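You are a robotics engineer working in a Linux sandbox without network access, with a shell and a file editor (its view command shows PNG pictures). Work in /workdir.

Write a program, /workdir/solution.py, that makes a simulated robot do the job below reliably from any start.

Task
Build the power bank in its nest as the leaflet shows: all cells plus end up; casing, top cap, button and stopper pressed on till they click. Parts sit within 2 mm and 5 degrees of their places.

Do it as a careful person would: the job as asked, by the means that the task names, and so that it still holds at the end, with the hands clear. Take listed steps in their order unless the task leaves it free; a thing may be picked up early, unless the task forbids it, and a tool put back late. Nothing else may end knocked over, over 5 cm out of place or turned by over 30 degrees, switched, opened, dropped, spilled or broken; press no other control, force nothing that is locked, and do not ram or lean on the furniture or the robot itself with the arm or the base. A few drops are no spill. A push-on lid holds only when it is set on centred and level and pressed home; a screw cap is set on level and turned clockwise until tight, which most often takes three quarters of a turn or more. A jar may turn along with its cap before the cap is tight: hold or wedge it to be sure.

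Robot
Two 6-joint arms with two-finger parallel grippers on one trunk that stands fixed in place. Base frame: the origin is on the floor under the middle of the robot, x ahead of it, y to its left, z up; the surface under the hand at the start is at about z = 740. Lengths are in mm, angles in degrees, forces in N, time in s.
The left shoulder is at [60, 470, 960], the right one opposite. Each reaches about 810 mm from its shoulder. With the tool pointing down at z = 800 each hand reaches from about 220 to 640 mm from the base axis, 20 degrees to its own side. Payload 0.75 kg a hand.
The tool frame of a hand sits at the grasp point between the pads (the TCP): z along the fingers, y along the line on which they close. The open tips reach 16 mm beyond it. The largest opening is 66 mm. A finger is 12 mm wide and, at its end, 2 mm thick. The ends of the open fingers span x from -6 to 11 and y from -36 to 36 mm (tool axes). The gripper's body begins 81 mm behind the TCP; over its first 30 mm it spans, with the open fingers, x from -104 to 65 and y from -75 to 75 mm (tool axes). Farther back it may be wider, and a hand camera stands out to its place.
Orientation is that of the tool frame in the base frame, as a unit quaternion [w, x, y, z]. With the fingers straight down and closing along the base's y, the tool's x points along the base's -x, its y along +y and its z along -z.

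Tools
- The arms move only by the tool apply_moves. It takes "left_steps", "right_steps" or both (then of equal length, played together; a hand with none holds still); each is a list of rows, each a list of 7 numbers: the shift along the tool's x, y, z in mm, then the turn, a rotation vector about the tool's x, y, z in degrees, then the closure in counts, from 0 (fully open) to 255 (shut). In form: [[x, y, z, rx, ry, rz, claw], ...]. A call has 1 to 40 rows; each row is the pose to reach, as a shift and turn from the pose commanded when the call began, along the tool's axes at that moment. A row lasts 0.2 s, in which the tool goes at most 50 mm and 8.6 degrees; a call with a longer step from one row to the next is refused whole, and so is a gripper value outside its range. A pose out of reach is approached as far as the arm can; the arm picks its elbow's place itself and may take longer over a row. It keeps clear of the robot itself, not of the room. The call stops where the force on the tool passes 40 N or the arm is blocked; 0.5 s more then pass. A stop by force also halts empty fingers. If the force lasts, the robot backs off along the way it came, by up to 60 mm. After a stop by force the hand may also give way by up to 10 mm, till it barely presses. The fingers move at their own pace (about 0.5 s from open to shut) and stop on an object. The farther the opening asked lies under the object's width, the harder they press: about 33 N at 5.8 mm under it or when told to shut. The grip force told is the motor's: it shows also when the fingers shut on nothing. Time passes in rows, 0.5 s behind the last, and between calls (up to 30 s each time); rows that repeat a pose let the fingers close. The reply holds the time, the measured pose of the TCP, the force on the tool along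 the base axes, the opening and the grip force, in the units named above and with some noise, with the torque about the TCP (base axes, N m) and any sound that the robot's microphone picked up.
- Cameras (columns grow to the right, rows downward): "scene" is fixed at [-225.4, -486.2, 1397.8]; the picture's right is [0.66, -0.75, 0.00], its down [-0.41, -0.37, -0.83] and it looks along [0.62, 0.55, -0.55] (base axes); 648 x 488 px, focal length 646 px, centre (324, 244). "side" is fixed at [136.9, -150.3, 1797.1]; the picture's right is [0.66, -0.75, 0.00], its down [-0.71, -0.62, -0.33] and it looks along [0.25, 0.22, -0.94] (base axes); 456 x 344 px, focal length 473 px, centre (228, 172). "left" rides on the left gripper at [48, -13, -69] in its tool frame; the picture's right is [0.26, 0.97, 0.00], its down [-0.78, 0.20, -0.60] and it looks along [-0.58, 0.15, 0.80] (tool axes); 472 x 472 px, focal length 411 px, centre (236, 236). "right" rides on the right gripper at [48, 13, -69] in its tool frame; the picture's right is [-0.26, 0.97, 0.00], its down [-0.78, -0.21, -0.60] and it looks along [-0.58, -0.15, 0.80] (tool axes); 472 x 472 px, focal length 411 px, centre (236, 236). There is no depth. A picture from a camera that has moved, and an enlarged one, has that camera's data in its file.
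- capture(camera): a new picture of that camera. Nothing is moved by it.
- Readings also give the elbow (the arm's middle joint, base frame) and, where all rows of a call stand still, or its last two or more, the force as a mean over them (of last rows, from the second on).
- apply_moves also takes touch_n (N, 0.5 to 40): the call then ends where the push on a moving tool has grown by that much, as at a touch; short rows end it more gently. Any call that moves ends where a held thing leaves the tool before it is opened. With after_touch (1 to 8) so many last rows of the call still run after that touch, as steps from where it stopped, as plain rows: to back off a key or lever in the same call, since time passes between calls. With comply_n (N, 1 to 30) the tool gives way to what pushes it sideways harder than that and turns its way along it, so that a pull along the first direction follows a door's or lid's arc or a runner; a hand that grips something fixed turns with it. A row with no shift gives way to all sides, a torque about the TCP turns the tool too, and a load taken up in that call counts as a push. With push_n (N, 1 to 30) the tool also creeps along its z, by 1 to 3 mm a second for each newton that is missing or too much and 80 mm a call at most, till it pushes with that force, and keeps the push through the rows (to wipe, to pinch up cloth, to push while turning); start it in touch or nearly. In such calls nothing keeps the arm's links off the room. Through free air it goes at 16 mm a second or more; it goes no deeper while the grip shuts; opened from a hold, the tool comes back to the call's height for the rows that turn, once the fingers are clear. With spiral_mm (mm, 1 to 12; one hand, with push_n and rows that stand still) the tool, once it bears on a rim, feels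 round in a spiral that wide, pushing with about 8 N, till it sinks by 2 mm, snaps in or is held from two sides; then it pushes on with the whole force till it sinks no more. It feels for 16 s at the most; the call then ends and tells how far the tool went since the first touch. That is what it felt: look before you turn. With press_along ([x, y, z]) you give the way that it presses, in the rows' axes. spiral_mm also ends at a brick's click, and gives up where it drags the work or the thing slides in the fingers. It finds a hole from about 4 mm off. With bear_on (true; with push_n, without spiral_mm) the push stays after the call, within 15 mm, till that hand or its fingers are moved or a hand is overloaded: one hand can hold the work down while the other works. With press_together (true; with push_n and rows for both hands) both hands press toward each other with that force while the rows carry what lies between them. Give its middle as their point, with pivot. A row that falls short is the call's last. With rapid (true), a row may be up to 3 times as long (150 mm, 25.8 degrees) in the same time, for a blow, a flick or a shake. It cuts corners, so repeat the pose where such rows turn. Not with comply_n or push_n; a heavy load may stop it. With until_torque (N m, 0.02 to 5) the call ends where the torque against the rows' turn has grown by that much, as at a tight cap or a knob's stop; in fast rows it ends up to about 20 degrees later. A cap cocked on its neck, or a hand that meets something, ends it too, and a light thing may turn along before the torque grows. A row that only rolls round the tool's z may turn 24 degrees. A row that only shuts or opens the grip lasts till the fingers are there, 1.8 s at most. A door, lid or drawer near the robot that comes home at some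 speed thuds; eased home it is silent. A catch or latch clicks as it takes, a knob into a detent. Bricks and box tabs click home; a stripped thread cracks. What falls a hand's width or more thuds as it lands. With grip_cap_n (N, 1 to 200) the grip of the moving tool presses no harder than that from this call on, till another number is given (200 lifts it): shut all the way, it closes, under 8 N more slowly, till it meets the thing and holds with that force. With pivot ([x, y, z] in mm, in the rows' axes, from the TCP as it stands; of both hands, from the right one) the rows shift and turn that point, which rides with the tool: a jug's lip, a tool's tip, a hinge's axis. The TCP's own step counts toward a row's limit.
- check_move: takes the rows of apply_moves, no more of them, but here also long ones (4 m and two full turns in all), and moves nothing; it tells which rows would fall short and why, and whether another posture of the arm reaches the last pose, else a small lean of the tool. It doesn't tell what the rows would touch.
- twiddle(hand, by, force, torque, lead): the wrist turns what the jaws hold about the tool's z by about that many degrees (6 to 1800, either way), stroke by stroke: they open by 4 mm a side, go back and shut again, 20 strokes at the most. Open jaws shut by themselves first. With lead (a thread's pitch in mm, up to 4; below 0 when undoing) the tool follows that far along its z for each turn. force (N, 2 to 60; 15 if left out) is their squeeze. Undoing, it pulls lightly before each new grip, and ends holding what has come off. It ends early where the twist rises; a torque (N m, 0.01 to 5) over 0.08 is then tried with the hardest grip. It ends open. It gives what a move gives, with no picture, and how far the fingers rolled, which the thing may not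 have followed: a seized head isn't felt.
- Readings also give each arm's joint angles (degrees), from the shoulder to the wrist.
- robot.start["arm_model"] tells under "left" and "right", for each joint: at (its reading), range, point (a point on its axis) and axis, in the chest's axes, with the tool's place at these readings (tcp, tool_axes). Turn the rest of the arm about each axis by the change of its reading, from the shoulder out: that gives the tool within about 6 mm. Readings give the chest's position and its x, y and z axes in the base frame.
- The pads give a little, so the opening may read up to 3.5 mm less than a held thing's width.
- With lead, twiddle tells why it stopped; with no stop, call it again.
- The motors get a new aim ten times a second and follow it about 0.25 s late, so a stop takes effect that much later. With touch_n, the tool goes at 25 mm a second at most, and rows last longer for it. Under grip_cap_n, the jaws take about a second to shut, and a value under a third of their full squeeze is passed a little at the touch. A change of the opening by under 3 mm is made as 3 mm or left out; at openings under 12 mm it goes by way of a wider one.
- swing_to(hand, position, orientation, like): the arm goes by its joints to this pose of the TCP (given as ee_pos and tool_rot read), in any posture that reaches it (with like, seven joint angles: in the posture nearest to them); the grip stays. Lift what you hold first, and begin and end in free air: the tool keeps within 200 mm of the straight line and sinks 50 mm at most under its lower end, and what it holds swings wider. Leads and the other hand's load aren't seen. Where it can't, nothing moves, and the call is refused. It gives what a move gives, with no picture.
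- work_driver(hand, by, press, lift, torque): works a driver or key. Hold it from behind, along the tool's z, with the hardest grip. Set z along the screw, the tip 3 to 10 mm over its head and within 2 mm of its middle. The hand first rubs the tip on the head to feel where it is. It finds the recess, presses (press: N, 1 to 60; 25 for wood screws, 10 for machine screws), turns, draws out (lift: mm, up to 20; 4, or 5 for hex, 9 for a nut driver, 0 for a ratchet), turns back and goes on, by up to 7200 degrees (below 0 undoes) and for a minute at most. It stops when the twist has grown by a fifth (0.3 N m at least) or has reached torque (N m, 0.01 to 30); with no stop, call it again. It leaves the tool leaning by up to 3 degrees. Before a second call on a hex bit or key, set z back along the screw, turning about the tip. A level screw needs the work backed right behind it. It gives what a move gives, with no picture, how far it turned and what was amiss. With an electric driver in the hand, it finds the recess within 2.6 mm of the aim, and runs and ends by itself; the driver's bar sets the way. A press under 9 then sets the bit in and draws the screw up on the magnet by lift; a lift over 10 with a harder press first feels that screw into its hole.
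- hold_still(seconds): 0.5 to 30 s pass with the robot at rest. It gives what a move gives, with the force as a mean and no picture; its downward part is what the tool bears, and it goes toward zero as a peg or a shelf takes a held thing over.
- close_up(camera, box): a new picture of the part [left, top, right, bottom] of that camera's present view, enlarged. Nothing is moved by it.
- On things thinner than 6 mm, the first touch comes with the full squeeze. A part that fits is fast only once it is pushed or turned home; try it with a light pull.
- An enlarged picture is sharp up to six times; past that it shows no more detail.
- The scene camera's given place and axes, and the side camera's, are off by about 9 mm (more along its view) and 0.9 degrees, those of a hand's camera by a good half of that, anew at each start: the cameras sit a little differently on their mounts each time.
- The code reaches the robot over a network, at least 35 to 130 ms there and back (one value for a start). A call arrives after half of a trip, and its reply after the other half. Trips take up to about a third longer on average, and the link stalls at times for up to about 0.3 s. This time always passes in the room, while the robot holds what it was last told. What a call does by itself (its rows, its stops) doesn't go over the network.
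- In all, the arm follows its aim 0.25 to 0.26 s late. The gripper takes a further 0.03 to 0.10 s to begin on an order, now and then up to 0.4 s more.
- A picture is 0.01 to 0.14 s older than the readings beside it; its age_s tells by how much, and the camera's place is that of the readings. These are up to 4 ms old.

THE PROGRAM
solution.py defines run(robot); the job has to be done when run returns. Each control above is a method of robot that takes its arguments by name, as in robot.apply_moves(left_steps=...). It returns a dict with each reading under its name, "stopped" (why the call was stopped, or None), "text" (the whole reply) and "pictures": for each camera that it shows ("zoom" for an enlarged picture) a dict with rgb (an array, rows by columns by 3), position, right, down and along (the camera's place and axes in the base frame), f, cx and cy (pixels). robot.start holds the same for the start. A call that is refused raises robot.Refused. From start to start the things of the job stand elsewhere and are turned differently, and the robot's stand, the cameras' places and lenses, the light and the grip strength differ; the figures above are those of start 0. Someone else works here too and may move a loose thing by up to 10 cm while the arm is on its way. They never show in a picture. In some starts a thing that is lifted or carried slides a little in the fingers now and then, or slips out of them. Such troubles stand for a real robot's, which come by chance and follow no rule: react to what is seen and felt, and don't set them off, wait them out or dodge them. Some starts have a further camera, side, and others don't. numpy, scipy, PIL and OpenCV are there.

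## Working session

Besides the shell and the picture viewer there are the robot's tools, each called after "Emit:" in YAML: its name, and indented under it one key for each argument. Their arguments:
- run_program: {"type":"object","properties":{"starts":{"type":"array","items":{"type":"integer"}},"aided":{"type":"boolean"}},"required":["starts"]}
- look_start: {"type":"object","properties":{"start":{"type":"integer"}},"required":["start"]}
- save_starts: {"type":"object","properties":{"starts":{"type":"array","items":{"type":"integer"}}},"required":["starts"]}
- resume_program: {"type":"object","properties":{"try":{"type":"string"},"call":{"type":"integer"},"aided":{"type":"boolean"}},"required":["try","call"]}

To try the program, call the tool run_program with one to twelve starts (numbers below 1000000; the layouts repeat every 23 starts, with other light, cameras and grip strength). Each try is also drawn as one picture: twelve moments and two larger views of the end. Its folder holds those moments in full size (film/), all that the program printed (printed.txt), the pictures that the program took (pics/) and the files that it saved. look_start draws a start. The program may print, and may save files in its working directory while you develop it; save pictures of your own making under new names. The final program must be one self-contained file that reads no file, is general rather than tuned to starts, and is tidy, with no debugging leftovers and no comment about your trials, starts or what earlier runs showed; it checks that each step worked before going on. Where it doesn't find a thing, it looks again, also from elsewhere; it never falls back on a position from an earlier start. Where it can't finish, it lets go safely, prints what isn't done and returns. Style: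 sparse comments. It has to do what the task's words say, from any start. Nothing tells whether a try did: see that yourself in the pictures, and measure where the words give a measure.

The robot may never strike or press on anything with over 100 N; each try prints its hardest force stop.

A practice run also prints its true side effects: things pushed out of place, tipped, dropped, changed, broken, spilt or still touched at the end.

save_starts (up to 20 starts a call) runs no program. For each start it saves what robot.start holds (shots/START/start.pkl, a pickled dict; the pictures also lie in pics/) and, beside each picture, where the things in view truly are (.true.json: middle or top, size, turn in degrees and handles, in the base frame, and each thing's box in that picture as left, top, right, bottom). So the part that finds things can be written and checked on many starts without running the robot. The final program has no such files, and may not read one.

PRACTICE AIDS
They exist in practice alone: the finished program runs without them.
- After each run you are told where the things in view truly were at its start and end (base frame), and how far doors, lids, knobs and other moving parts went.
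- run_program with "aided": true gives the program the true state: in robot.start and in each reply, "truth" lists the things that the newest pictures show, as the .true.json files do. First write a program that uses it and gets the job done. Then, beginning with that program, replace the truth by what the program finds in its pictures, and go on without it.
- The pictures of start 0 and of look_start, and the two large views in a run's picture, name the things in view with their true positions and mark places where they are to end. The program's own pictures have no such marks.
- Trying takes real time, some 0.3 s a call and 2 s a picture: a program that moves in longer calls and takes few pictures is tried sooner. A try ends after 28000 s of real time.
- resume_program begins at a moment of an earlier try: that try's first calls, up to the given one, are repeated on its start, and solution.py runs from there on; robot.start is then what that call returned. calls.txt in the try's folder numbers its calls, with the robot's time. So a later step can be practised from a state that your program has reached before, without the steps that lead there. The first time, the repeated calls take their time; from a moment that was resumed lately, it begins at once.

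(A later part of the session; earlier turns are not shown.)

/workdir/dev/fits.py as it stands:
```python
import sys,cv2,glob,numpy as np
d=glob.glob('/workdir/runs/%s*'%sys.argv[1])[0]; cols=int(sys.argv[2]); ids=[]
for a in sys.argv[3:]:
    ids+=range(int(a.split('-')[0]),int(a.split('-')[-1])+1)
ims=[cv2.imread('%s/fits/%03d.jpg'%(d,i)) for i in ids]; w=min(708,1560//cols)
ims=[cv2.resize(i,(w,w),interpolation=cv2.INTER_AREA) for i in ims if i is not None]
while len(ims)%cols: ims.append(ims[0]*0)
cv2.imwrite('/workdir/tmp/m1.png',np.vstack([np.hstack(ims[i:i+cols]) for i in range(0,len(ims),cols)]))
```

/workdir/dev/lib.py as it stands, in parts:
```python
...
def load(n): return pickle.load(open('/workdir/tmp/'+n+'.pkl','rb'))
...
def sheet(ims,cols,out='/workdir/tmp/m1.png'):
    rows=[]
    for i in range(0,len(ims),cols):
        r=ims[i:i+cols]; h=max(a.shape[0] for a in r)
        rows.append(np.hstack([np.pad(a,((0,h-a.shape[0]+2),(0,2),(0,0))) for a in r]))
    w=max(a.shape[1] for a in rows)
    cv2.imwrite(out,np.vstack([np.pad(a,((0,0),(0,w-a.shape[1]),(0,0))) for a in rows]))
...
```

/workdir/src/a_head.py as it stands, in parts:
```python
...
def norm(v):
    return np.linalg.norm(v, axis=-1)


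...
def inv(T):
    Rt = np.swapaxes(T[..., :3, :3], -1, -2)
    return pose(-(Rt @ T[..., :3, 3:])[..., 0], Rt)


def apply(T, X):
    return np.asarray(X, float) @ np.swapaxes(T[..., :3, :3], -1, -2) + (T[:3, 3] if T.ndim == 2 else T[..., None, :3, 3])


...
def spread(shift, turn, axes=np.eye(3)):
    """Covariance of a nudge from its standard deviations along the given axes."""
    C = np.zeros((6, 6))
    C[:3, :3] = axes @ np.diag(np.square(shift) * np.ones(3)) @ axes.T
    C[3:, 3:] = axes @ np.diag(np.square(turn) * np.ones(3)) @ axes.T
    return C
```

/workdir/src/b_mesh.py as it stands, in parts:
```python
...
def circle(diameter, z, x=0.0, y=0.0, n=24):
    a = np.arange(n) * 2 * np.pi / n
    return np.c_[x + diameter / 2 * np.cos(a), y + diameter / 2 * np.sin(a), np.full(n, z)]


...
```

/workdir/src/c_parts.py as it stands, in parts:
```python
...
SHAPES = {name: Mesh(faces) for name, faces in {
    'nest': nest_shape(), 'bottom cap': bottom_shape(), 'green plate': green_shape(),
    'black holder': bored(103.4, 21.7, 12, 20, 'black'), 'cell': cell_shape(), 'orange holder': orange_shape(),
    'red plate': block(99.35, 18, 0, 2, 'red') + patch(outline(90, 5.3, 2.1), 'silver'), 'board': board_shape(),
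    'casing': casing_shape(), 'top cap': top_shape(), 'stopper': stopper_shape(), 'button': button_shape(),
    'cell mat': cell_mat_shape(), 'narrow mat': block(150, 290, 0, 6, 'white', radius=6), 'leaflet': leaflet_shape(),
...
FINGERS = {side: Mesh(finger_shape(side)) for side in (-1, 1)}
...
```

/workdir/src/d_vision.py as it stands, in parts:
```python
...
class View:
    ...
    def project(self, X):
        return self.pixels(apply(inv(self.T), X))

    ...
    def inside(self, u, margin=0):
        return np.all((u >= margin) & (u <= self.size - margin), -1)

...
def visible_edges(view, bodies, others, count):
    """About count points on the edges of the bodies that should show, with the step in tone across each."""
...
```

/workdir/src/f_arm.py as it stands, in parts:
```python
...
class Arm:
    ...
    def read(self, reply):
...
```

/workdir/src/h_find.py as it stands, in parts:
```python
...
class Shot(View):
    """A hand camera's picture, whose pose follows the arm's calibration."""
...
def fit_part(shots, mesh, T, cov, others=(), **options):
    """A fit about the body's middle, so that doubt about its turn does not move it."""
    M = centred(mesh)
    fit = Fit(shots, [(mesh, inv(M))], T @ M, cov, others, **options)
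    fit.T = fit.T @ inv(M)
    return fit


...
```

```bash
cd /workdir; sed -n '/== green/,/== black/p' runs/022_start3/log.txt | cut -c1-200 | head -24; echo; for s in 13 22; do sed -n '/== bottom/,$p' runs/022_start$s/log.txt | grep -v '^   ' | cut -c1-200; done
```

```text
[74] == green plate cost 2.7177060908138007 left last True grasp [ 7.52  0.   13.84] [-0.26  0.   -0.97] 35.7 35.7
   75 t139/175 r n19 [257.2, -422.2, 992.7] F [3.7, 1.2, 1.1] w 66.1 0.1   
   76 t141/177 l n7 [391.9, 279.7, 848.8] F [4.8, -1.8, -1.4] w 66.1 0.0   
[77] fit#11 green plate s0.87 n572 moved [ 0.41 -0.34 -0.38 -0.65 -0.62  0.02] [391.2 296.7 753.9] yaw 90.4 tilt 0.9 TRUE [393.0, 302.0, 754.0] yaw -89 tilt 0 z[753.0, 756.0]
   78 t143/179 l n5 [388.7, 309.2, 789.2] F [-0.5, 0.2, 9.5] w 66.1 0.0   
[79] fit#12 green plate s0.77 n1042 moved [-0.11 -0.   -0.26  0.13 -0.39  0.01] [391.1 296.7 753.7] yaw 90.4 tilt 1.1 TRUE [393.0, 302.0, 754.0] yaw -89 tilt 0 z[753.0, 755.0]
   80 t144/181 l n1 [388.4, 310.5, 786.9] F [-0.1, -1.2, 2.2] w 36.1 0.0   
   81 t145/182 l n4 [388.6, 306.6, 765.1] F [1.6, 1.2, 2.1] w 36.1 0.2   
   82 t146/183 l n1 [389.1, 306.3, 764.6] F [0.9, 0.9, 8.4] w 20.1 33.3   
   83 t148/185 l n4 [389.5, 306.5, 794.0] F [-1.3, 0.5, -3.6] w 20.1 32.7   
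[83] SAVED h1 call 83
   84 t151/189 l n13 [523.5, 83.0, 792.3] F [2.6, -1.8, 2.9] w 20.1 33.5   
[85] fit#13 green plate s0.62 n400 moved [-0.89  0.05  1.32  0.99  1.42 -0.1 ] [521.6  71.4 781.8] yaw 90.3 tilt 2.3 TRUE [525.0, 78.0, 783.0] yaw -89 tilt 12 z[778.0, 788.0]
[85] fit#14 bottom cap s0.40 n188 moved [-0.36 -1.19 -0.15 -0.01  0.25 -0.1 ] [486.6  67.3 755. ] yaw -90.6 tilt 0.1 TRUE [490.0, 75.0, 756.0] yaw -90 tilt 0 z[750.0, 761.0]
   86 t152/192 l n3 [490.9, 82.3, 785.1] F [8.9, -6.8, -2.7] w 20.1 33.2   
   87 t153/193 l n2 [488.3, 79.4, 779.3] F [2.0, -1.9, 1.7] w 20.1 33.0   
   88 t158/200 r n21 [308.9, 78.6, 844.1] F [-1.1, 0.5, 1.4] w 66.1 0.1   
[90] fit#15 bottom cap s0.48 n233 moved [ 1.34  0.88 -0.18 -0.38 -0.21  0.24] [487.9  68.2 754.8] yaw -90.4 tilt 0.4 TRUE [490.0, 75.0, 756.0] yaw -90 tilt 0 z[750.0, 761.0]
[90] fit#16 green plate s0.42 n889 moved [-0.01 -0.14  1.13 -1.27  3.76 -0.15] [486.   68.3 767.5] yaw 88.9 tilt 3.5 TRUE [490.0, 74.0, 768.0] yaw -90 tilt 11 z[764.0, 771.0]
   91 t160/204 l n4 [488.1, 78.1, 774.8] F [8.2, -5.4, -1.5] w 20.1 33.4   
[91] over off [ 0.29 -0.96 11.34] corners z [11.39 11.36 11.32 11.29] y [-0.66 -1.26]
   92 t161/205 l n1 [487.4, 79.0, 774.9] F [0.2, 1.9, -1.0] w 20.1 32.7   
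   93 t162/206 l n1 [487.4, 79.1, 775.3] F [3.7, -2.6, -0.7] w 20.1 32.7   
   94 t162/207 l n1 [487.4, 79.0, 775.3] F [3.6, -2.4, -1.4] w 20.1 32.5   

[41] == bottom cap cost 4.09563792349396 left last True grasp [11.03  0.   19.11] [-0.5   0.   -0.87] 39.0 39.0
[44] fit#1 bottom cap s0.63 n288 moved [-0.03 -0.32  0.74  0.13  1.79  0.17] [335.2 147.1 751. ] yaw 110.7 tilt 6.5 TRUE [337.0, 148.0, 750.0] yaw 111 tilt 5 z[740.0, 761.0]
[46] fit#2 bottom cap s0.70 n470 moved [-0.44  0.51  1.05 -0.43 -0.21  0.03] [334.8 147.7 752. ] yaw 110.7 tilt 6.1 TRUE [337.0, 148.0, 750.0] yaw 111 tilt 5 z[740.0, 761.0]
[53] SAVED h0 call 53
[55] fit#3 bottom cap s0.52 n222 moved [ 1.27  0.2  -0.94  0.38 -2.23 -1.14] [513.6 -21.2 781.9] yaw -91.6 tilt 2.1 TRUE [517.0, -19.0, 781.0] yaw -91 tilt 1 z[775.0, 788.0]
[55] fit#4 nest s0.61 n118 moved [-0.21  0.06 -0.32 -0.05  0.    0.08] [486.7 -26.1 749. ] yaw -90.4 tilt 0.1 TRUE None
[60] fit#5 nest s0.55 n367 moved [ 0.85 -0.35  0.19  0.08  0.01  0.01] [487.5 -26.5 749.2] yaw -90.4 tilt 0.0 TRUE None
[60] fit#6 bottom cap s0.43 n619 moved [-0.76  0.47 -3.63  0.85  1.41 -1.44] [485.1 -27.7 768.6] yaw -91.9 tilt 1.2 TRUE [488.0, -27.0, 769.0] yaw -92 tilt 4 z[762.0, 776.0]
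[61] over off [-0.74  0.07  8.75] corners z [9.16 8.99 8.51 8.34] y [0.01 0.13]
[66] steered True off [-0.45 -0.21 12.18] corners z [11.66 11.89 12.47 12.71] y [-0.14 -0.28]
[66] release at 0
[67] down off [-0.53 -0.09  2.36] corners z [2.13 2.29 2.42 2.58] y [-0.1  -0.08]
[69] fit#7 nest s0.54 n388 moved [ 0.7  -0.13  0.31  0.07  0.02  0.02] [487.4 -26.3 749.3] yaw -90.3 tilt 0.0 TRUE None
[69] fit#8 bottom cap s0.38 n561 moved [-0.06  0.16 -0.2   0.17  0.11  0.08] [486.5 -25.4 757.3] yaw -90.3 tilt 0.2 TRUE [490.0, -25.0, 758.0] yaw -90 tilt 2 z[751.0, 764.0]
[69] seen off [-0.69 -0.16  2.15] corners z [2.12 2.23 2.08 2.18] y [-0.24 -0.07]
[73] fit#9 nest s0.50 n412 moved [ 0.76 -0.24  0.11  0.06  0.1   0.03] [487.4 -26.4 749.1] yaw -90.3 tilt 0.1 TRUE None
[73] fit#10 bottom cap s0.48 n610 moved [ 0.17  0.33 -0.3  -0.09 -0.28 -0.14] [486.8 -25.8 754.9] yaw -90.5 tilt 0.3 TRUE [490.0, -25.0, 756.0] yaw -90 tilt 0 z[750.0, 761.0]
[73] RESULT bottom cap [ 0.17  0.33 -0.3  -0.09 -0.28 -0.14]
[73] SAVED s1 call 73
[73] == green plate cost 4.2206054955875345 left last True grasp [ 0.97  0.   11.22] [-0.64  0.   -0.77] 35.7 35.7
[76] fit#11 green plate s0.89 n570 moved [ 0.55 -0.57 -0.99  0.13 -0.77  0.19] [392.9 232.9 753.3] yaw 89.6 tilt 0.8 TRUE [393.0, 234.0, 754.0] yaw -90 tilt 0 z[753.0, 756.0]
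[78] fit#12 green plate s0.78 n1171 moved [-0.16  0.25  0.06 -0.1  -0.09  0.02] [392.8 233.1 753.4] yaw 89.6 tilt 0.9 TRUE [393.0, 234.0, 754.0] yaw -90 tilt 0 z[753.0, 756.0]
[83] SAVED h1 call 83
[85] fit#13 green plate s0.59 n549 moved [-0.77 -0.32  0.1  -2.66  0.95  0.27] [518.3 -23.8 777.5] yaw -90.3 tilt 2.7 TRUE [522.0, -23.0, 778.0] yaw 90 tilt 4 z[774.0, 782.0]
[85] fit#14 bottom cap s0.37 n170 moved [-0.16 -0.01  0.02 -0.1   0.02  0.14] [486.7 -25.8 754.9] yaw -90.4 tilt 0.4 TRUE [490.0, -25.0, 756.0] yaw -90 tilt 0 z[750.0, 761.0]
[90] fit#15 bottom cap s0.43 n176 moved [ 1.47 -0.76 -0.62 -0.06 -0.1   0.09] [488.1 -26.6 754.3] yaw -90.3 tilt 0.5 TRUE [490.0, -25.0, 756.0] yaw -90 tilt 0 z[750.0, 761.0]
[90] fit#16 green plate s0.51 n919 moved [-0.16  0.05 -0.26 -0.25  2.96  0.03] [486.  -25.  766.4] yaw -90.1 tilt 2.9 TRUE [489.0, -24.0, 767.0] yaw 90 tilt 2 z[765.0, 769.0]
[91] over off [-0.26  1.03 12.11] corners z [12.06 11.93 12.29 12.16] y [0.83 1.23]
[98] steered True off [ 0.45  0.07 11.52] corners z [10.78 10.73 12.31 12.26] y [0.08 0.06]
[98] release at 11.241534666281837
[99] down off [-0.09  0.74 10.45] corners z [10.24 10.27 10.63 10.66] y [0.65 0.83]
[101] fit#17 bottom cap s0.35 n145 moved [ 0.97 -0.49 -0.69  0.03 -0.11  0.05] [487.6 -26.3 754.2] yaw -90.3 tilt 0.4 TRUE [490.0, -25.0, 755.0] yaw -90 tilt 0 z[750.0, 761.0]
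[101] fit#18 green plate s0.46 n884 moved [ 0.01 -0.    0.38 -0.53  0.4   0.1 ] [487.4 -25.7 764.5] yaw -90.2 tilt 1.0 TRUE [491.0, -24.0, 765.0] yaw 90 tilt 2 z[763.0, 767.0]
[101] seen off [-0.08  0.75 10.83] corners z [10.22 10.1  11.57 11.45] y [0.56 0.93]
[105] fit#19 bottom cap s0.46 n265 moved [ 0.87 -0.86  0.27  0.14 -0.15 -0.02] [487.5 -26.7 755.2] yaw -90.4 tilt 0.4 TRUE [490.0, -25.0, 755.0] yaw -90 tilt 0 z[750.0, 761.0]
[105] fit#20 green plate s0.27 n795 moved [ 0.51  0.01  1.57  0.14 -0.01  0.18] [487.2 -25.8 755.3] yaw -90.2 tilt 0.3 TRUE [490.0, -25.0, 755.0] yaw 90 tilt 180 z[754.0, 757.0]
[105] RESULT green plate [ 0.51  0.01  1.57  0.14 -0.01  0.18]
[105] SAVED s2 call 105
[105] == black holder cost 4.802165854904231 left last True grasp [21.93  0.   19.13] [-0.42  0.   -0.91] 35.7 35.7
[108] fit#21 black holder s0.43 n461 moved [-0.88  0.06 -0.42 -0.02  0.05 -0.09] [494.9 217.8 751.3] yaw 133.5 tilt 0.6 TRUE [496.0, 219.0, 752.0] yaw -46 tilt 0 z[746.0, 758.0]
[110] fit#22 black holder s0.39 n804 moved [ 0.17 -0.09 -0.   -0.1   0.47 -0.03] [495.1 217.7 751.3] yaw 133.4 tilt 1.1 TRUE [496.0, 219.0, 752.0] yaw -46 tilt 0 z[746.0, 758.0]
[117] SAVED h2 call 117
[119] fit#23 black holder s0.44 n354 moved [-0.85  0.05 -1.23  3.66 -1.77 -2.27] [522.4 -25.3 784. ] yaw 88.3 tilt 4.7 TRUE [526.0, -24.0, 784.0] yaw -91 tilt 5 z[774.0, 795.0]
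[119] fit#24 bottom cap s0.52 n193 moved [ 0.32 -0.15  0.2  -0.02  0.04 -0.  ] [487.  -26.  755.1] yaw -90.4 tilt 0.3 TRUE [490.0, -25.0, 755.0] yaw -90 tilt 0 z[750.0, 761.0]
[124] fit#25 bottom cap s0.40 n187 moved [ 1.59 -0.93 -0.91  0.07 -0.28 -0.05] [488.6 -26.9 754.2] yaw -90.4 tilt 0.5 TRUE [490.0, -25.0, 755.0] yaw -90 tilt 0 z[750.0, 761.0]
[124] fit#26 black holder s0.43 n717 moved [ 0.11  0.07  0.42  0.16 -0.37 -0.21] [488.4 -25.4 774.3] yaw 89.2 tilt 1.2 TRUE [492.0, -25.0, 774.0] yaw -90 tilt 1 z[768.0, 781.0]
[125] over off [ 0.04 -0.61 10.5 ] corners z [10.57 10.49 10.52 10.43] y [-0.48 -0.75]
[135] steered True off [ 0.42 -0.03  7.54] corners z [7.4  7.46 7.61 7.67] y [ 0.   -0.06]
[135] release at 1.6080250081429313
[136] down off [-0.81 -0.49  2.1 ] corners z [2.48 2.48 1.72 1.72] y [-0.44 -0.54]
[138] fit#27 bottom cap s0.54 n81 moved [-0.04 -1.86  0.32 -0.06  0.01  0.06] [487.  -27.8 755.4] yaw -90.3 tilt 0.4 TRUE [490.0, -25.0, 755.0] yaw -90 tilt 0 z[750.0, 761.0]
[138] fit#28 black holder s0.41 n656 moved [-0.12 -0.15 -0.48  0.27 -0.1  -0.15] [487.3 -26.9 762.2] yaw 89.4 tilt 0.5 TRUE [490.0, -26.0, 763.0] yaw -90 tilt 0 z[756.0, 769.0]
[138] seen off [-0.96 -0.37  1.63] corners z [1.78 1.74 1.51 1.47] y [-0.19 -0.56]
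[142] fit#29 bottom cap s0.54 n86 moved [ 0.12 -0.84  0.28 -0.01  0.01  0.02] [487.1 -26.8 755.4] yaw -90.3 tilt 0.3 TRUE [490.0, -25.0, 755.0] yaw -90 tilt 0 z[750.0, 761.0]
[142] fit#30 black holder s0.55 n680 moved [ 0.27  0.38  1.36  0.2   0.03 -0.13] [487.3 -25.6 762. ] yaw 89.5 tilt 0.2 TRUE [490.0, -25.0, 763.0] yaw -90 tilt 0 z[757.0, 769.0]
[142] RESULT black holder [ 0.27  0.38  1.36  0.2   0.03 -0.13]
[142] SAVED s3 call 142
[142] == cell cost 2.513532118727672 right last True grasp [ 6.62  0.   59.17] [-0.26  0.   -0.97] 32.0 32.0
[145] fit#31 cell s0.77 n201 moved [-0.32 -0.36  1.18 -0.09  0.19  0.  ] [ 417.9 -156.8  779.4] yaw -1.5 tilt 0.2 TRUE [422.0, -156.0, 778.0] yaw -12 tilt 0 z[746.0, 811.0]
[147] fit#32 cell s0.66 n471 moved [ 0.08 -0.06 -0.29 -0.03  0.16  0.  ] [ 418.  -156.9  779.1] yaw -1.5 tilt 0.4 TRUE [422.0, -156.0, 778.0] yaw -12 tilt 0 z[746.0, 811.0]
[151] SAVED h3 call 151
[153] fit#33 cell s0.66 n323 moved [ 0.6  -0.72 -0.51 -0.45 -0.59  0.  ] [520.4 -66.  819.4] yaw -150.6 tilt 0.7 TRUE [523.0, -64.0, 820.0] yaw -162 tilt 1 z[787.0, 852.0]
[153] fit#34 black holder s0.63 n292 moved [-0.09 -0.9   0.12 -0.05  0.12  0.15] [487.2 -26.5 762.1] yaw 89.7 tilt 0.1 TRUE [490.0, -25.0, 763.0] yaw -90 tilt 0 z[757.0, 769.0]
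[158] fit#35 black holder s0.63 n394 moved [ 0.2  -0.27  0.02  0.08 -0.1  -0.08] [487.4 -26.7 762.1] yaw 89.6 tilt 0.2 TRUE [490.0, -25.0, 763.0] yaw -90 tilt 0 z[757.0, 769.0]
[158] fit#36 cell s0.61 n509 moved [-1.89  0.61 -0.37  0.6   1.6  -0.01] [483.9 -67.  805.8] yaw -150.6 tilt 1.8 TRUE [488.0, -66.0, 806.0] yaw -161 tilt 1 z[774.0, 839.0]
[159] over off [ 0.98 -0.89 13.49] corners z [13.46 13.44 13.53 13.52] y [-0.9  -0.89]
[165] steered True off [-0.44  0.01 12.13] corners z [12.33 11.94 12.33 11.94] y [ 0.17 -0.13]
[165] release at 0
[166] down off [-0.7  -0.55 -1.02] corners z [-0.97 -1.02 -1.03 -1.08] y [-0.53 -0.57]
[168] fit#37 black holder s0.65 n390 moved [ 0.8   0.51  0.32  0.03 -0.27 -0.05] [487.9 -26.  762.4] yaw 89.6 tilt 0.4 TRUE [491.0, -24.0, 762.0] yaw -90 tilt 0 z[756.0, 768.0]
[168] fit#38 cell s0.60 n430 moved [ 0.86 -1.34  0.09 -1.22 -0.78 -0.01] [487.6 -67.3 788.3] yaw -150.5 tilt 1.4 TRUE [491.0, -65.0, 789.0] yaw -161 tilt 1 z[756.0, 822.0]
[168] seen off [-0.79  1.04 -0.94] corners z [-1.09 -0.7  -1.18 -0.78] y [1.07 1.02]
[172] fit#39 black holder s0.66 n389 moved [ 0.58  0.56  0.24  0.11 -0.11 -0.08] [487.7 -25.9 762.3] yaw 89.6 tilt 0.2 TRUE [491.0, -24.0, 763.0] yaw -90 tilt 0 z[757.0, 769.0]
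[172] fit#40 cell s0.60 n512 moved [ 0.56 -0.14 -0.5  -0.3   0.06 -0.  ] [487.5 -67.3 788.8] yaw -150.3 tilt 0.4 TRUE [491.0, -65.0, 789.0] yaw -161 tilt 0 z[757.0, 822.0]
[172] RESULT cell [ 0.56 -0.14 -0.5  -0.3   0.06 -0.  ]
[172] SAVED s4 call 172
[41] == bottom cap cost 2.640247954910725 left last True grasp [ 7.52  0.   20.34] [-0.26  0.   -0.97] 39.0 39.0
[44] fit#1 bottom cap s0.73 n247 moved [ 0.33  0.2   0.79  0.3  -0.39  0.09] [420.4 188.8 746.3] yaw 46.1 tilt 0.7 TRUE [419.0, 186.0, 745.0] yaw 46 tilt 0 z[740.0, 751.0]
[46] fit#2 bottom cap s0.63 n435 moved [ 0.09  0.04  0.39  0.08 -0.48  0.04] [420.5 188.8 746.7] yaw 46.2 tilt 1.2 TRUE [419.0, 186.0, 745.0] yaw 46 tilt 0 z[740.0, 751.0]
[50] SAVED h0 call 50
[53] fit#3 bottom cap s0.55 n169 moved [ 0.11  1.    0.09  0.53 -0.16  0.28] [525.5  78.7 781.8] yaw -89.5 tilt 0.5 TRUE [524.0, 75.0, 781.0] yaw -90 tilt 1 z[774.0, 788.0]
[53] fit#4 nest s0.64 n76 moved [ 0.31 -0.01 -0.09 -0.03 -0.   -0.15] [491.8  77.9 749.3] yaw -90.0 tilt 0.0 TRUE None
[58] fit#5 nest s0.50 n251 moved [-0.35  0.11 -0.05 -0.11  0.02  0.14] [491.4  78.  749.2] yaw -89.8 tilt 0.1 TRUE None
[58] fit#6 bottom cap s0.42 n585 moved [-0.12 -0.27 -1.08  0.7  -1.48 -0.14] [489.   77.8 767.2] yaw -90.2 tilt 1.6 TRUE [487.0, 75.0, 768.0] yaw -90 tilt 1 z[761.0, 774.0]
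[59] over off [ 0.16 -1.23 11.33] corners z [11.43 11.38 11.29 11.24] y [-1.35 -1.1 ]
[64] steered True off [-0.16 -0.31 10.44] corners z [10.45 10.55 10.34 10.43] y [-0.44 -0.18]
[64] release at 0
[65] down off [0.66 0.28 2.45] corners z [1.99 2.05 2.85 2.92] y [0.4  0.15]
[67] fit#7 nest s0.51 n276 moved [-0.53  0.04  0.12 -0.08 -0.06  0.06] [491.3  78.  749.4] yaw -89.9 tilt 0.1 TRUE None
[67] fit#8 bottom cap s0.45 n554 moved [ 0.11 -0.4   0.38 -2.59 -0.52  0.44] [492.1  77.1 758.2] yaw -89.7 tilt 3.1 TRUE [491.0, 74.0, 759.0] yaw -90 tilt 3 z[750.0, 767.0]
[67] seen off [1.06 0.39 2.83] corners z [-0.25  0.07  5.59  5.91] y [0.1  0.68]
[71] fit#9 nest s0.49 n284 moved [-0.49  0.26  0.2  -0.07  0.01  0.12] [491.3  78.2 749.5] yaw -89.8 tilt 0.1 TRUE None
[71] fit#10 bottom cap s0.51 n604 moved [ 0.13 -0.08 -0.25  0.12 -0.17  0.02] [491.9  77.8 755.2] yaw -89.9 tilt 0.2 TRUE [490.0, 75.0, 756.0] yaw -90 tilt 0 z[750.0, 761.0]
[71] RESULT bottom cap [ 0.13 -0.08 -0.25  0.12 -0.17  0.02]
[71] SAVED s1 call 71
[71] == green plate cost 2.648976305062288 left last True grasp [ 7.52  0.   13.84] [-0.26  0.   -0.97] 35.7 35.7
[74] fit#11 green plate s0.91 n590 moved [ 0.11 -0.53 -0.26  0.42 -0.91  0.4 ] [388.4 333.3 754. ] yaw 86.2 tilt 1.0 TRUE [387.0, 331.0, 754.0] yaw -94 tilt 0 z[753.0, 756.0]
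[76] fit#12 green plate s0.84 n1043 moved [-0.04  0.   -0.42 -0.19 -0.14  0.  ] [388.4 333.3 753.6] yaw 86.2 tilt 1.1 TRUE [387.0, 331.0, 754.0] yaw -94 tilt 0 z[753.0, 756.0]
[81] SAVED h1 call 81
[83] fit#13 green plate s0.58 n447 moved [ 0.73 -0.46  0.61 -0.37 -1.86  2.22] [525.2  79.  777.8] yaw -87.3 tilt 1.4 TRUE [523.0, 76.0, 779.0] yaw 92 tilt 4 z[776.0, 781.0]
[83] fit#14 bottom cap s0.40 n181 moved [-0.04 -0.04 -0.17  0.05  0.27 -0.13] [491.9  77.8 755. ] yaw -90.1 tilt 0.2 TRUE [490.0, 75.0, 756.0] yaw -90 tilt 0 z[750.0, 761.0]
[88] fit#15 bottom cap s0.48 n208 moved [ 1.02  0.48 -0.7  -0.15  0.03  0.09] [492.9  78.3 754.3] yaw -90.0 tilt 0.1 TRUE [490.0, 75.0, 756.0] yaw -90 tilt 0 z[750.0, 761.0]
[88] fit#16 green plate s0.38 n920 moved [ 0.19 -0.68  0.43  0.74 -0.73 -0.14] [493.   77.  767.6] yaw -90.3 tilt 1.3 TRUE [491.0, 75.0, 768.0] yaw 90 tilt 3 z[765.0, 770.0]
[89] over off [ 0.64  0.21 11.5 ] corners z [11.5  11.53 11.47 11.5 ] y [0.2  0.22]
[93] steered True off [ 0.17  0.22 11.46] corners z [11.89 11.77 11.14 11.02] y [0.14 0.3 ]
[93] release at 11.378744309756826
[94] down off [ 0.69  0.51 11.59] corners z [11.54 11.49 11.68 11.63] y [0.5  0.51]
[96] fit#17 bottom cap s0.42 n228 moved [ 1.07 -0.07 -0.2  -0.18 -0.21  0.15] [492.9  77.7 754.8] yaw -89.9 tilt 0.1 TRUE [490.0, 75.0, 756.0] yaw -90 tilt 1 z[750.0, 761.0]
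[96] fit#18 green plate s0.47 n936 moved [-0.36  0.65 -0.29 -0.02  0.19 -0.05] [492.1  77.7 765.1] yaw -90.1 tilt 0.4 TRUE [491.0, 75.0, 766.0] yaw 90 tilt 2 z[764.0, 767.0]
[96] seen off [ 0.04  0.15 11.3 ] corners z [11.26 11.14 11.45 11.33] y [0.19 0.11]
[100] fit#19 bottom cap s0.45 n368 moved [ 0.52 -0.11 -0.16 -0.18 -0.26  0.15] [492.4  77.7 754.8] yaw -89.9 tilt 0.2 TRUE [490.0, 75.0, 755.0] yaw -90 tilt 0 z[750.0, 761.0]
[100] fit#20 green plate s0.64 n590 moved [-0.1  -0.19  1.02  0.11  0.1   0.41] [491.8  77.6 754.8] yaw -89.6 tilt 0.3 TRUE [490.0, 75.0, 755.0] yaw 90 tilt 0 z[754.0, 757.0]
[100] RESULT green plate [-0.1  -0.19  1.02  0.11  0.1   0.41]
[100] SAVED s2 call 100
[100] == black holder cost 2.6102198510671233 left last True grasp [ 7.52  0.   19.84] [-0.26  0.   -0.97] 35.7 35.7
[103] fit#21 black holder s0.68 n469 moved [ 0.24  0.26  0.38  0.83 -0.52  0.22] [313.6 187.7 746.5] yaw 84.5 tilt 1.0 TRUE [312.0, 185.0, 746.0] yaw 84 tilt 0 z[740.0, 752.0]
[105] fit#22 black holder s0.54 n833 moved [-0.08  0.03 -0.06  0.04  0.21 -0.09] [313.5 187.7 746.4] yaw 84.4 tilt 0.9 TRUE [312.0, 185.0, 746.0] yaw 84 tilt 0 z[740.0, 752.0]
[110] SAVED h2 call 110
[112] fit#23 black holder s0.45 n372 moved [ 0.14 -0.01 -0.71  0.67 -1.09  1.29] [523.7  77.8 782.2] yaw -88.8 tilt 0.8 TRUE [522.0, 75.0, 782.0] yaw -89 tilt 1 z[776.0, 789.0]
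[112] fit#24 bottom cap s0.64 n116 moved [-0.25 -0.37  0.13 -0.07  0.06  0.22] [491.6  77.4 755.1] yaw -89.8 tilt 0.2 TRUE [490.0, 75.0, 755.0] yaw -90 tilt 0 z[750.0, 761.0]
[117] fit#25 bottom cap s0.44 n243 moved [ 0.67 -0.09 -0.37 -0.09 -0.14  0.12] [492.3  77.3 754.7] yaw -89.7 tilt 0.0 TRUE [490.0, 75.0, 755.0] yaw -90 tilt 0 z[750.0, 761.0]
[117] fit#26 black holder s0.47 n740 moved [ 0.04 -0.    0.51  0.16  0.49  0.01] [489.7  78.  770.3] yaw -89.9 tilt 1.2 TRUE [488.0, 75.0, 770.0] yaw -90 tilt 1 z[764.0, 777.0]
[118] over off [ 0.39 -0.48  8.39] corners z [8.48 8.39 8.39 8.3 ] y [-0.37 -0.59]
[120] steered True off [0.19 0.02 8.74] corners z [8.88 8.82 8.66 8.6 ] y [-0.03  0.08]
[120] release at 1.4678363107964287
[121] down off [-0.    0.44  1.37] corners z [1.28 1.31 1.44 1.47] y [0.63 0.26]
[123] fit#27 bottom cap s0.57 n181 moved [ 0.22 -0.46 -0.08  0.01 -0.03  0.03] [491.8  77.  755. ] yaw -89.8 tilt 0.2 TRUE [490.0, 75.0, 755.0] yaw -90 tilt 0 z[750.0, 761.0]
[123] fit#28 black holder s0.42 n646 moved [ 0.   -0.03 -0.24 -0.4   0.11 -0.06] [492.1  77.4 761.7] yaw -90.1 tilt 0.5 TRUE [490.0, 74.0, 762.0] yaw -90 tilt 0 z[756.0, 768.0]
[123] seen off [0.03 0.45 1.13] corners z [0.71 0.69 1.58 1.56] y [0.69 0.2 ]
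[127] fit#29 bottom cap s0.50 n120 moved [ 0.11 -0.48  0.24 -0.03  0.02  0.04] [491.7  76.9 755.3] yaw -89.8 tilt 0.2 TRUE [490.0, 75.0, 755.0] yaw -90 tilt 0 z[750.0, 761.0]
[127] fit#30 black holder s0.47 n631 moved [ 0.22  0.31  0.8   0.08 -0.12  0.02] [491.9  77.7 761.4] yaw -89.8 tilt 0.2 TRUE [490.0, 75.0, 762.0] yaw -90 tilt 0 z[756.0, 768.0]
[127] RESULT black holder [ 0.22  0.31  0.8   0.08 -0.12  0.02]
[127] SAVED s3 call 127
[127] == cell cost 2.5136019826693135 left last True grasp [ 6.62  0.   59.17] [-0.26  0.   -0.97] 32.0 32.0
[131] fit#31 cell s0.72 n182 moved [ 0.14  0.69  0.61  0.   -0.18 -0.  ] [347.2 -48.9 779. ] yaw 0.3 tilt 0.2 TRUE [345.0, -52.0, 778.0] yaw -70 tilt 0 z[746.0, 811.0]
[133] fit#32 cell s0.71 n423 moved [-0.24 -0.23 -0.95  0.14 -0.02 -0.  ] [347.  -49.2 778. ] yaw 0.3 tilt 0.3 TRUE [345.0, -52.0, 778.0] yaw -70 tilt 0 z[746.0, 811.0]
[139] SAVED h3 call 139
[141] fit#33 cell s0.62 n304 moved [-0.27 -0.96  0.21 -0.39 -0.19  0.  ] [525.5 118.  820.3] yaw 15.4 tilt 0.8 TRUE [524.0, 115.0, 820.0] yaw -55 tilt 1 z[788.0, 853.0]
[141] fit#34 black holder s0.64 n175 moved [ 0.26 -0.23 -0.11  0.03  0.04 -0.23] [492.1  77.5 761.3] yaw -90.0 tilt 0.2 TRUE [490.0, 75.0, 762.0] yaw -90 tilt 0 z[756.0, 768.0]
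[146] fit#35 black holder s0.65 n386 moved [-0.03 -0.1  -0.22 -0.12 -0.12  0.1 ] [492.1  77.4 761.1] yaw -89.9 tilt 0.1 TRUE [490.0, 75.0, 762.0] yaw -90 tilt 0 z[756.0, 768.0]
[146] fit#36 cell s0.49 n492 moved [-1.35 -0.75  0.28 -0.73  1.32  0.  ] [490.4 117.4 805.7] yaw 14.9 tilt 1.7 TRUE [489.0, 115.0, 806.0] yaw -55 tilt 1 z[773.0, 838.0]
[147] over off [-0.3   0.31 13.86] corners z [13.88 13.94 13.78 13.84] y [0.29 0.32]
[147] steered True off [-0.3   0.31 13.86] corners z [13.88 13.94 13.78 13.84] y [0.29 0.32]
[147] release at 0
[148] down off [-0.12 -0.86  0.42] corners z [0.38 0.43 0.4  0.46] y [-0.84 -0.87]
[150] fit#37 black holder s0.66 n391 moved [ 0.39  0.07 -0.32 -0.13 -0.09  0.11] [492.5  77.6 761. ] yaw -89.9 tilt 0.0 TRUE [491.0, 74.0, 761.0] yaw -90 tilt 0 z[755.0, 767.0]
[150] fit#38 cell s0.53 n413 moved [ 1.65  1.27  0.21  1.09 -1.3  -0.01] [493.2 118.  789.1] yaw 14.8 tilt 1.9 TRUE [491.0, 115.0, 789.0] yaw -55 tilt 1 z[756.0, 822.0]
[150] seen off [ 1.8  -0.05  0.63] corners z [0.24 0.52 0.74 1.02] y [-0.04 -0.07]
[154] fit#39 black holder s0.64 n391 moved [ 0.21  0.1  -0.25 -0.13 -0.06  0.11] [492.3  77.6 761. ] yaw -89.9 tilt 0.0 TRUE [491.0, 74.0, 762.0] yaw -90 tilt 0 z[756.0, 768.0]
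[154] fit#40 cell s0.56 n454 moved [ 0.88 -0.14  0.81  0.26 -0.11 -0.  ] [493.  118.  789.3] yaw 15.0 tilt 0.4 TRUE [491.0, 115.0, 789.0] yaw -55 tilt 0 z[756.0, 822.0]
[154] RESULT cell [ 0.88 -0.14  0.81  0.26 -0.11 -0.  ]
[154] SAVED s4 call 154
```

```bash
cd /workdir; python3 dev/fits.py 022_start13 3 13 16 18 20 26 30; sed -n '/== green/,/== black/p' runs/022_start13/log.txt | grep '^   ' | cut -c1-120;  sed -n '/== green/,/== black/p' runs/022_start3/log.txt | tail -22 | cut -c1-200
```

```text
   74 t134/165 r n16 [256.4, -427.8, 993.3] F [3.8, 1.5, 1.2] w 66.0 0.0   
   75 t140/171 l n31 [388.4, 235.4, 852.1] F [3.7, -3.9, -2.9] w 66.0 0.0   
   77 t142/173 l n6 [389.0, 220.7, 781.4] F [-3.4, 3.6, 2.1] w 66.0 0.0   
   79 t144/175 l n1 [389.6, 220.6, 780.8] F [-4.9, 5.2, 1.6] w 36.0 0.1   
   80 t145/176 l n5 [388.5, 236.2, 762.4] F [1.2, -1.2, 1.6] w 36.0 0.2   
   81 t146/177 l n1 [389.1, 238.0, 761.9] F [1.0, -1.0, -0.9] w 36.0 0.1   
   82 t147/178 l n1 [388.9, 238.1, 761.8] F [-0.1, 0.5, 0.7] w 20.8 33.2   
   83 t148/180 l n4 [388.6, 237.8, 792.1] F [4.4, -4.2, -3.1] w 20.8 32.9   
   84 t156/192 l n37 [527.4, -17.2, 795.3] F [-8.2, 5.7, 1.8] w 20.8 32.6   
   86 t158/195 l n3 [496.6, -18.9, 791.1] F [8.2, -7.1, -2.9] w 20.8 33.0   
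   87 t159/196 l n2 [496.2, -19.3, 784.5] F [1.2, -0.5, 1.3] w 20.8 32.6   
   88 t163/201 r n15 [343.6, -40.1, 862.0] F [-2.4, -5.0, 1.0] w 66.0 0.0   
   91 t164/205 l n4 [497.0, -19.7, 782.5] F [7.6, -5.9, -2.8] w 20.8 33.3   
   92 t165/206 l n1 [495.6, -20.2, 783.1] F [-2.2, 0.3, -1.6] w 20.8 33.0   
   93 t166/208 l n1 [495.5, -20.1, 783.1] F [2.1, -1.8, -0.9] w 20.8 32.5   
   94 t167/209 l n1 [495.5, -20.0, 783.1] F [0.6, -1.4, -1.2] w 20.8 32.9   
   95 t168/210 l n1 [495.7, -19.1, 782.4] F [-1.3, -0.2, 0.0] w 20.8 33.2   
   96 t168/211 l n1 [495.7, -19.4, 782.7] F [-0.5, 0.5, 0.1] w 20.8 32.5   
   97 t169/213 l n1 [497.3, -19.4, 782.0] F [5.5, -4.0, -2.1] w 20.8 32.9   
   98 t170/214 l n1 [496.2, -20.2, 782.0] F [5.9, -5.3, -1.3] w 20.8 32.9   
   99 t171/216 l n3 [496.7, -19.8, 780.8] F [-4.7, 5.7, 3.8] w 20.8 32.6   
   102 t173/219 l n1 [495.6, -20.1, 780.3] F [-5.7, 5.7, 1.4] w 35.6 0.1   
   103 t174/220 l n4 [492.5, 4.8, 811.7] F [6.8, -5.6, -3.1] w 35.6 0.0   
   98 t165/212 l n1 [486.4, 78.2, 775.9] F [-1.1, 2.2, 0.0] w 20.1 33.3   
   99 t166/213 l n1 [486.4, 78.6, 776.1] F [-4.1, 4.2, -0.7] w 20.1 33.1   
   100 t167/215 l n1 [487.6, 78.3, 776.5] F [-1.5, 1.6, 0.3] w 20.1 33.1   
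   101 t168/216 l n1 [487.3, 78.4, 776.5] F [1.9, -1.0, 0.5] w 20.1 33.2   
   102 t168/217 l n1 [486.8, 78.5, 776.6] F [-2.1, 2.6, 0.0] w 20.1 32.8   
   103 t169/218 l n1 [486.5, 79.1, 776.4] F [-2.9, 3.1, 0.0] w 20.1 33.4   
   104 t170/219 l n1 [487.4, 77.4, 777.2] F [0.1, 0.3, -0.2] w 20.1 33.4   
   105 t171/220 l n1 [487.8, 77.3, 774.9] F [-2.2, 3.9, 3.8] w 20.1 32.7   
[105] steered False off [-0.56 -0.65 11.58] corners z [11.82 12.   11.16 11.34] y [-0.78 -0.52]
[105] release at 12.766467113047838
   106 t172/222 l n2 [487.5, 77.5, 775.0] F [8.3, -5.8, -2.1] w 20.1 33.2   
[106] down off [-0.2  -0.37 11.48] corners z [11.24 11.27 11.68 11.71] y [-0.66 -0.09]
[108] fit#17 bottom cap s0.50 n199 moved [ 1.11  1.03 -0.31 -0.41 -0.15  0.31] [487.7  68.3 754.7] yaw -90.3 tilt 0.4 TRUE [490.0, 75.0, 756.0] yaw -90 tilt 0 z[750.0, 761.0]
[108] fit#18 green plate s0.45 n886 moved [-0.14  0.15 -0.97  1.02  3.72  0.11] [486.9  67.2 764.3] yaw 89.7 tilt 4.1 TRUE [490.0, 73.0, 765.0] yaw -90 tilt 8 z[762.0, 769.0]
[108] seen off [-0.05 -0.23 10.5 ] corners z [ 8.66 10.1  10.91 12.35] y [-0.55  0.13]
   109 t173/226 l n1 [488.2, 77.5, 777.5] F [4.2, -3.8, -2.3] w 35.3 0.0   
   110 t175/227 l n5 [484.4, 89.2, 814.0] F [6.3, -7.3, -1.9] w 35.3 0.0   
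[112] fit#19 bottom cap s0.29 n329 moved [ 1.33  1.25 -0.3  -0.43 -0.36  0.29] [487.9  68.6 754.7] yaw -90.4 tilt 0.5 TRUE [490.0, 75.0, 755.0] yaw -90 tilt 0 z[750.0, 761.0]
[112] fit#20 green plate s0.50 n755 moved [ 2.87 -3.47  8.02 -0.1  -0.11 -4.08] [489.4  63.8 761.8] yaw 85.3 tilt 0.1 TRUE [493.0, 70.0, 762.0] yaw -94 tilt 0 z[761.0, 764.0]
[112] RESULT green plate [ 2.87 -3.47  8.02 -0.1  -0.11 -4.08]
[112] SAVED s2 call 112
[112] == black holder cost 2.6511005905172174 left last True grasp [ 8.76  0.   19.55] [-0.34  0.   -0.94] 35.7 35.7
```

View /workdir/tmp/m1.png

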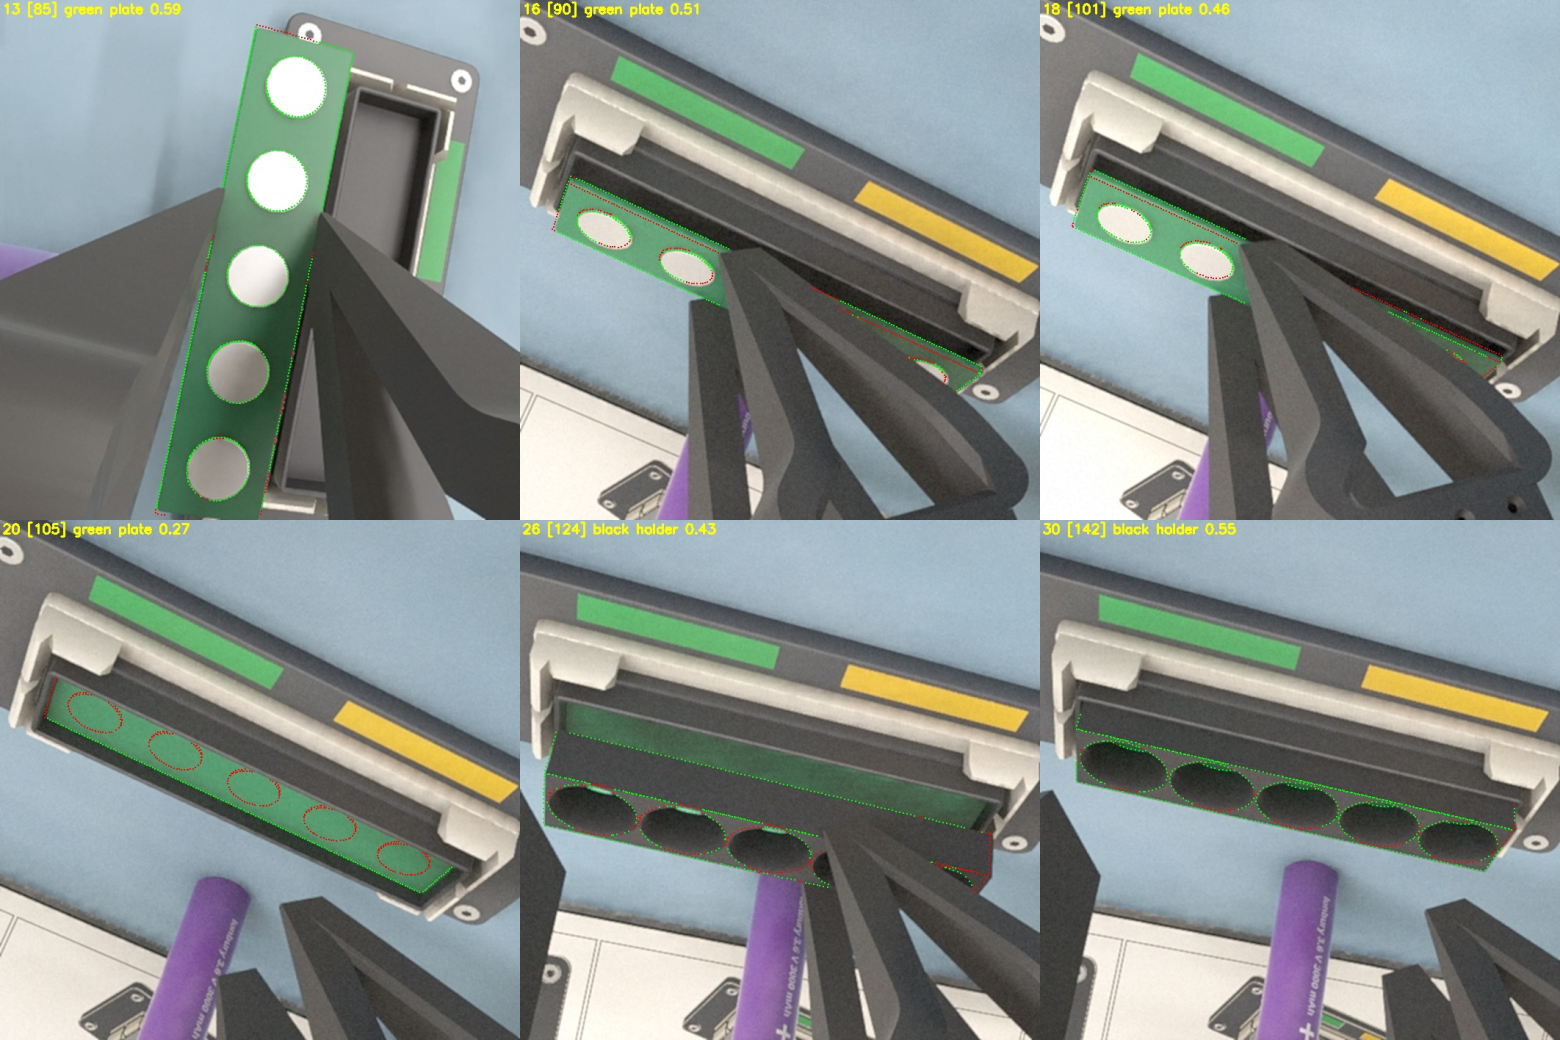

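```bash
cd /workdir; cat >> dev/lib.py <<'E'
def rec(run,call):
    d=pickle.load(open(glob.glob('/workdir/runs/%s*/shots/%04d.pkl'%(run,call))[0],'rb'))
    v=Shot.__new__(Shot); v.rgb=cv2.imdecode(d['rgb'],1); v.f,v.centre,v.T=d['f'],d['centre'],d['T']; v.size=np.array(v.rgb.shape[1::-1]); v.soft=cv2.GaussianBlur(v.rgb.astype(np.float32),(0,0),0.7)
    F=[(m,T) for a in d['fingers'] for m,T in zip(FINGERS.values(),a)]; v.fingers=lambda:F; v.d=d; v.masks={}; v.balance=np.ones(3,np.float32)
    v.all=[(k,T) for k,T in d['things']+d['load']]
    v.near=lambda kind,X=None:min((T for k,T in v.all if k==kind),key=lambda T:norm(T[:3,3]-(X if X is not None else [T2 for k2,T2 in v.all if k2=='nest'][0][:3,3])))
    v.others=lambda T0:[(SHAPES[k],T) for k,T in v.all if T is not T0 and k not in('leaflet','box','narrow mat','riser') and norm(T[:3,3]-T0[:3,3])<130]
    return v
def wire(view,bodies,others,box,sc,g=.55):
    """magnified crop with thin model edges"""
    X,u,n,st=visible_edges(view,list(bodies),list(others),6000)
    x0,y0,x1,y1=map(int,box); im=np.ascontiguousarray(view.rgb[max(y0,0):y1,max(x0,0):x1,::-1]); im=cv2.resize((255*(im/255.)**g).astype(np.uint8),None,fx=sc,fy=sc,interpolation=cv2.INTER_CUBIC)
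    for p in (u-(max(x0,0),max(y0,0)))*sc: cv2.circle(im,(int(p[0]),int(p[1])),1,(0,0,255),-1)
    return im
E
cat > dev/t33.py <<'E'
exec(open('/workdir/dev/lib.py').read())
ims=[]
for run,call in(('022_start13',73),('022_start13',72),('022_start22',71)):
    v=rec(run,call); N=v.near('nest'); T=v.near('bottom cap')
    fn=fit_part([v],SHAPES['nest'],N,spread(1,.3),v.others(N)); f=fit_part([v],SHAPES['bottom cap'],T,spread(1,(.1,.1,.5)),v.others(T))
    print(fn.score,f.score,(inv(fn.T)@f.T)[:3,3])
    for e in(-1,1):
        c=v.project(apply(f.T,[(e*48,0,6)]))[0]; h=20*v.f/norm(f.T[:3,3]-v.T[:3,3])
        if v.inside(c): ims.append(wire(v,[(SHAPES['bottom cap'],f.T)],v.others(T),(*(c-h),*(c+h)),250/h))
sheet(ims,3)
E
OMP_NUM_THREADS=1 timeout 300 python3 dev/t33.py
```

```text
0.5006716683980651 0.4492114497732747 [-0.27  0.1  -0.3 ]
0.6491413143990796 0.623928494189946 [0.21 0.08 0.86]
0.48765204286240144 0.42721190876168247 [ 0.05  0.95 -0.91]
```

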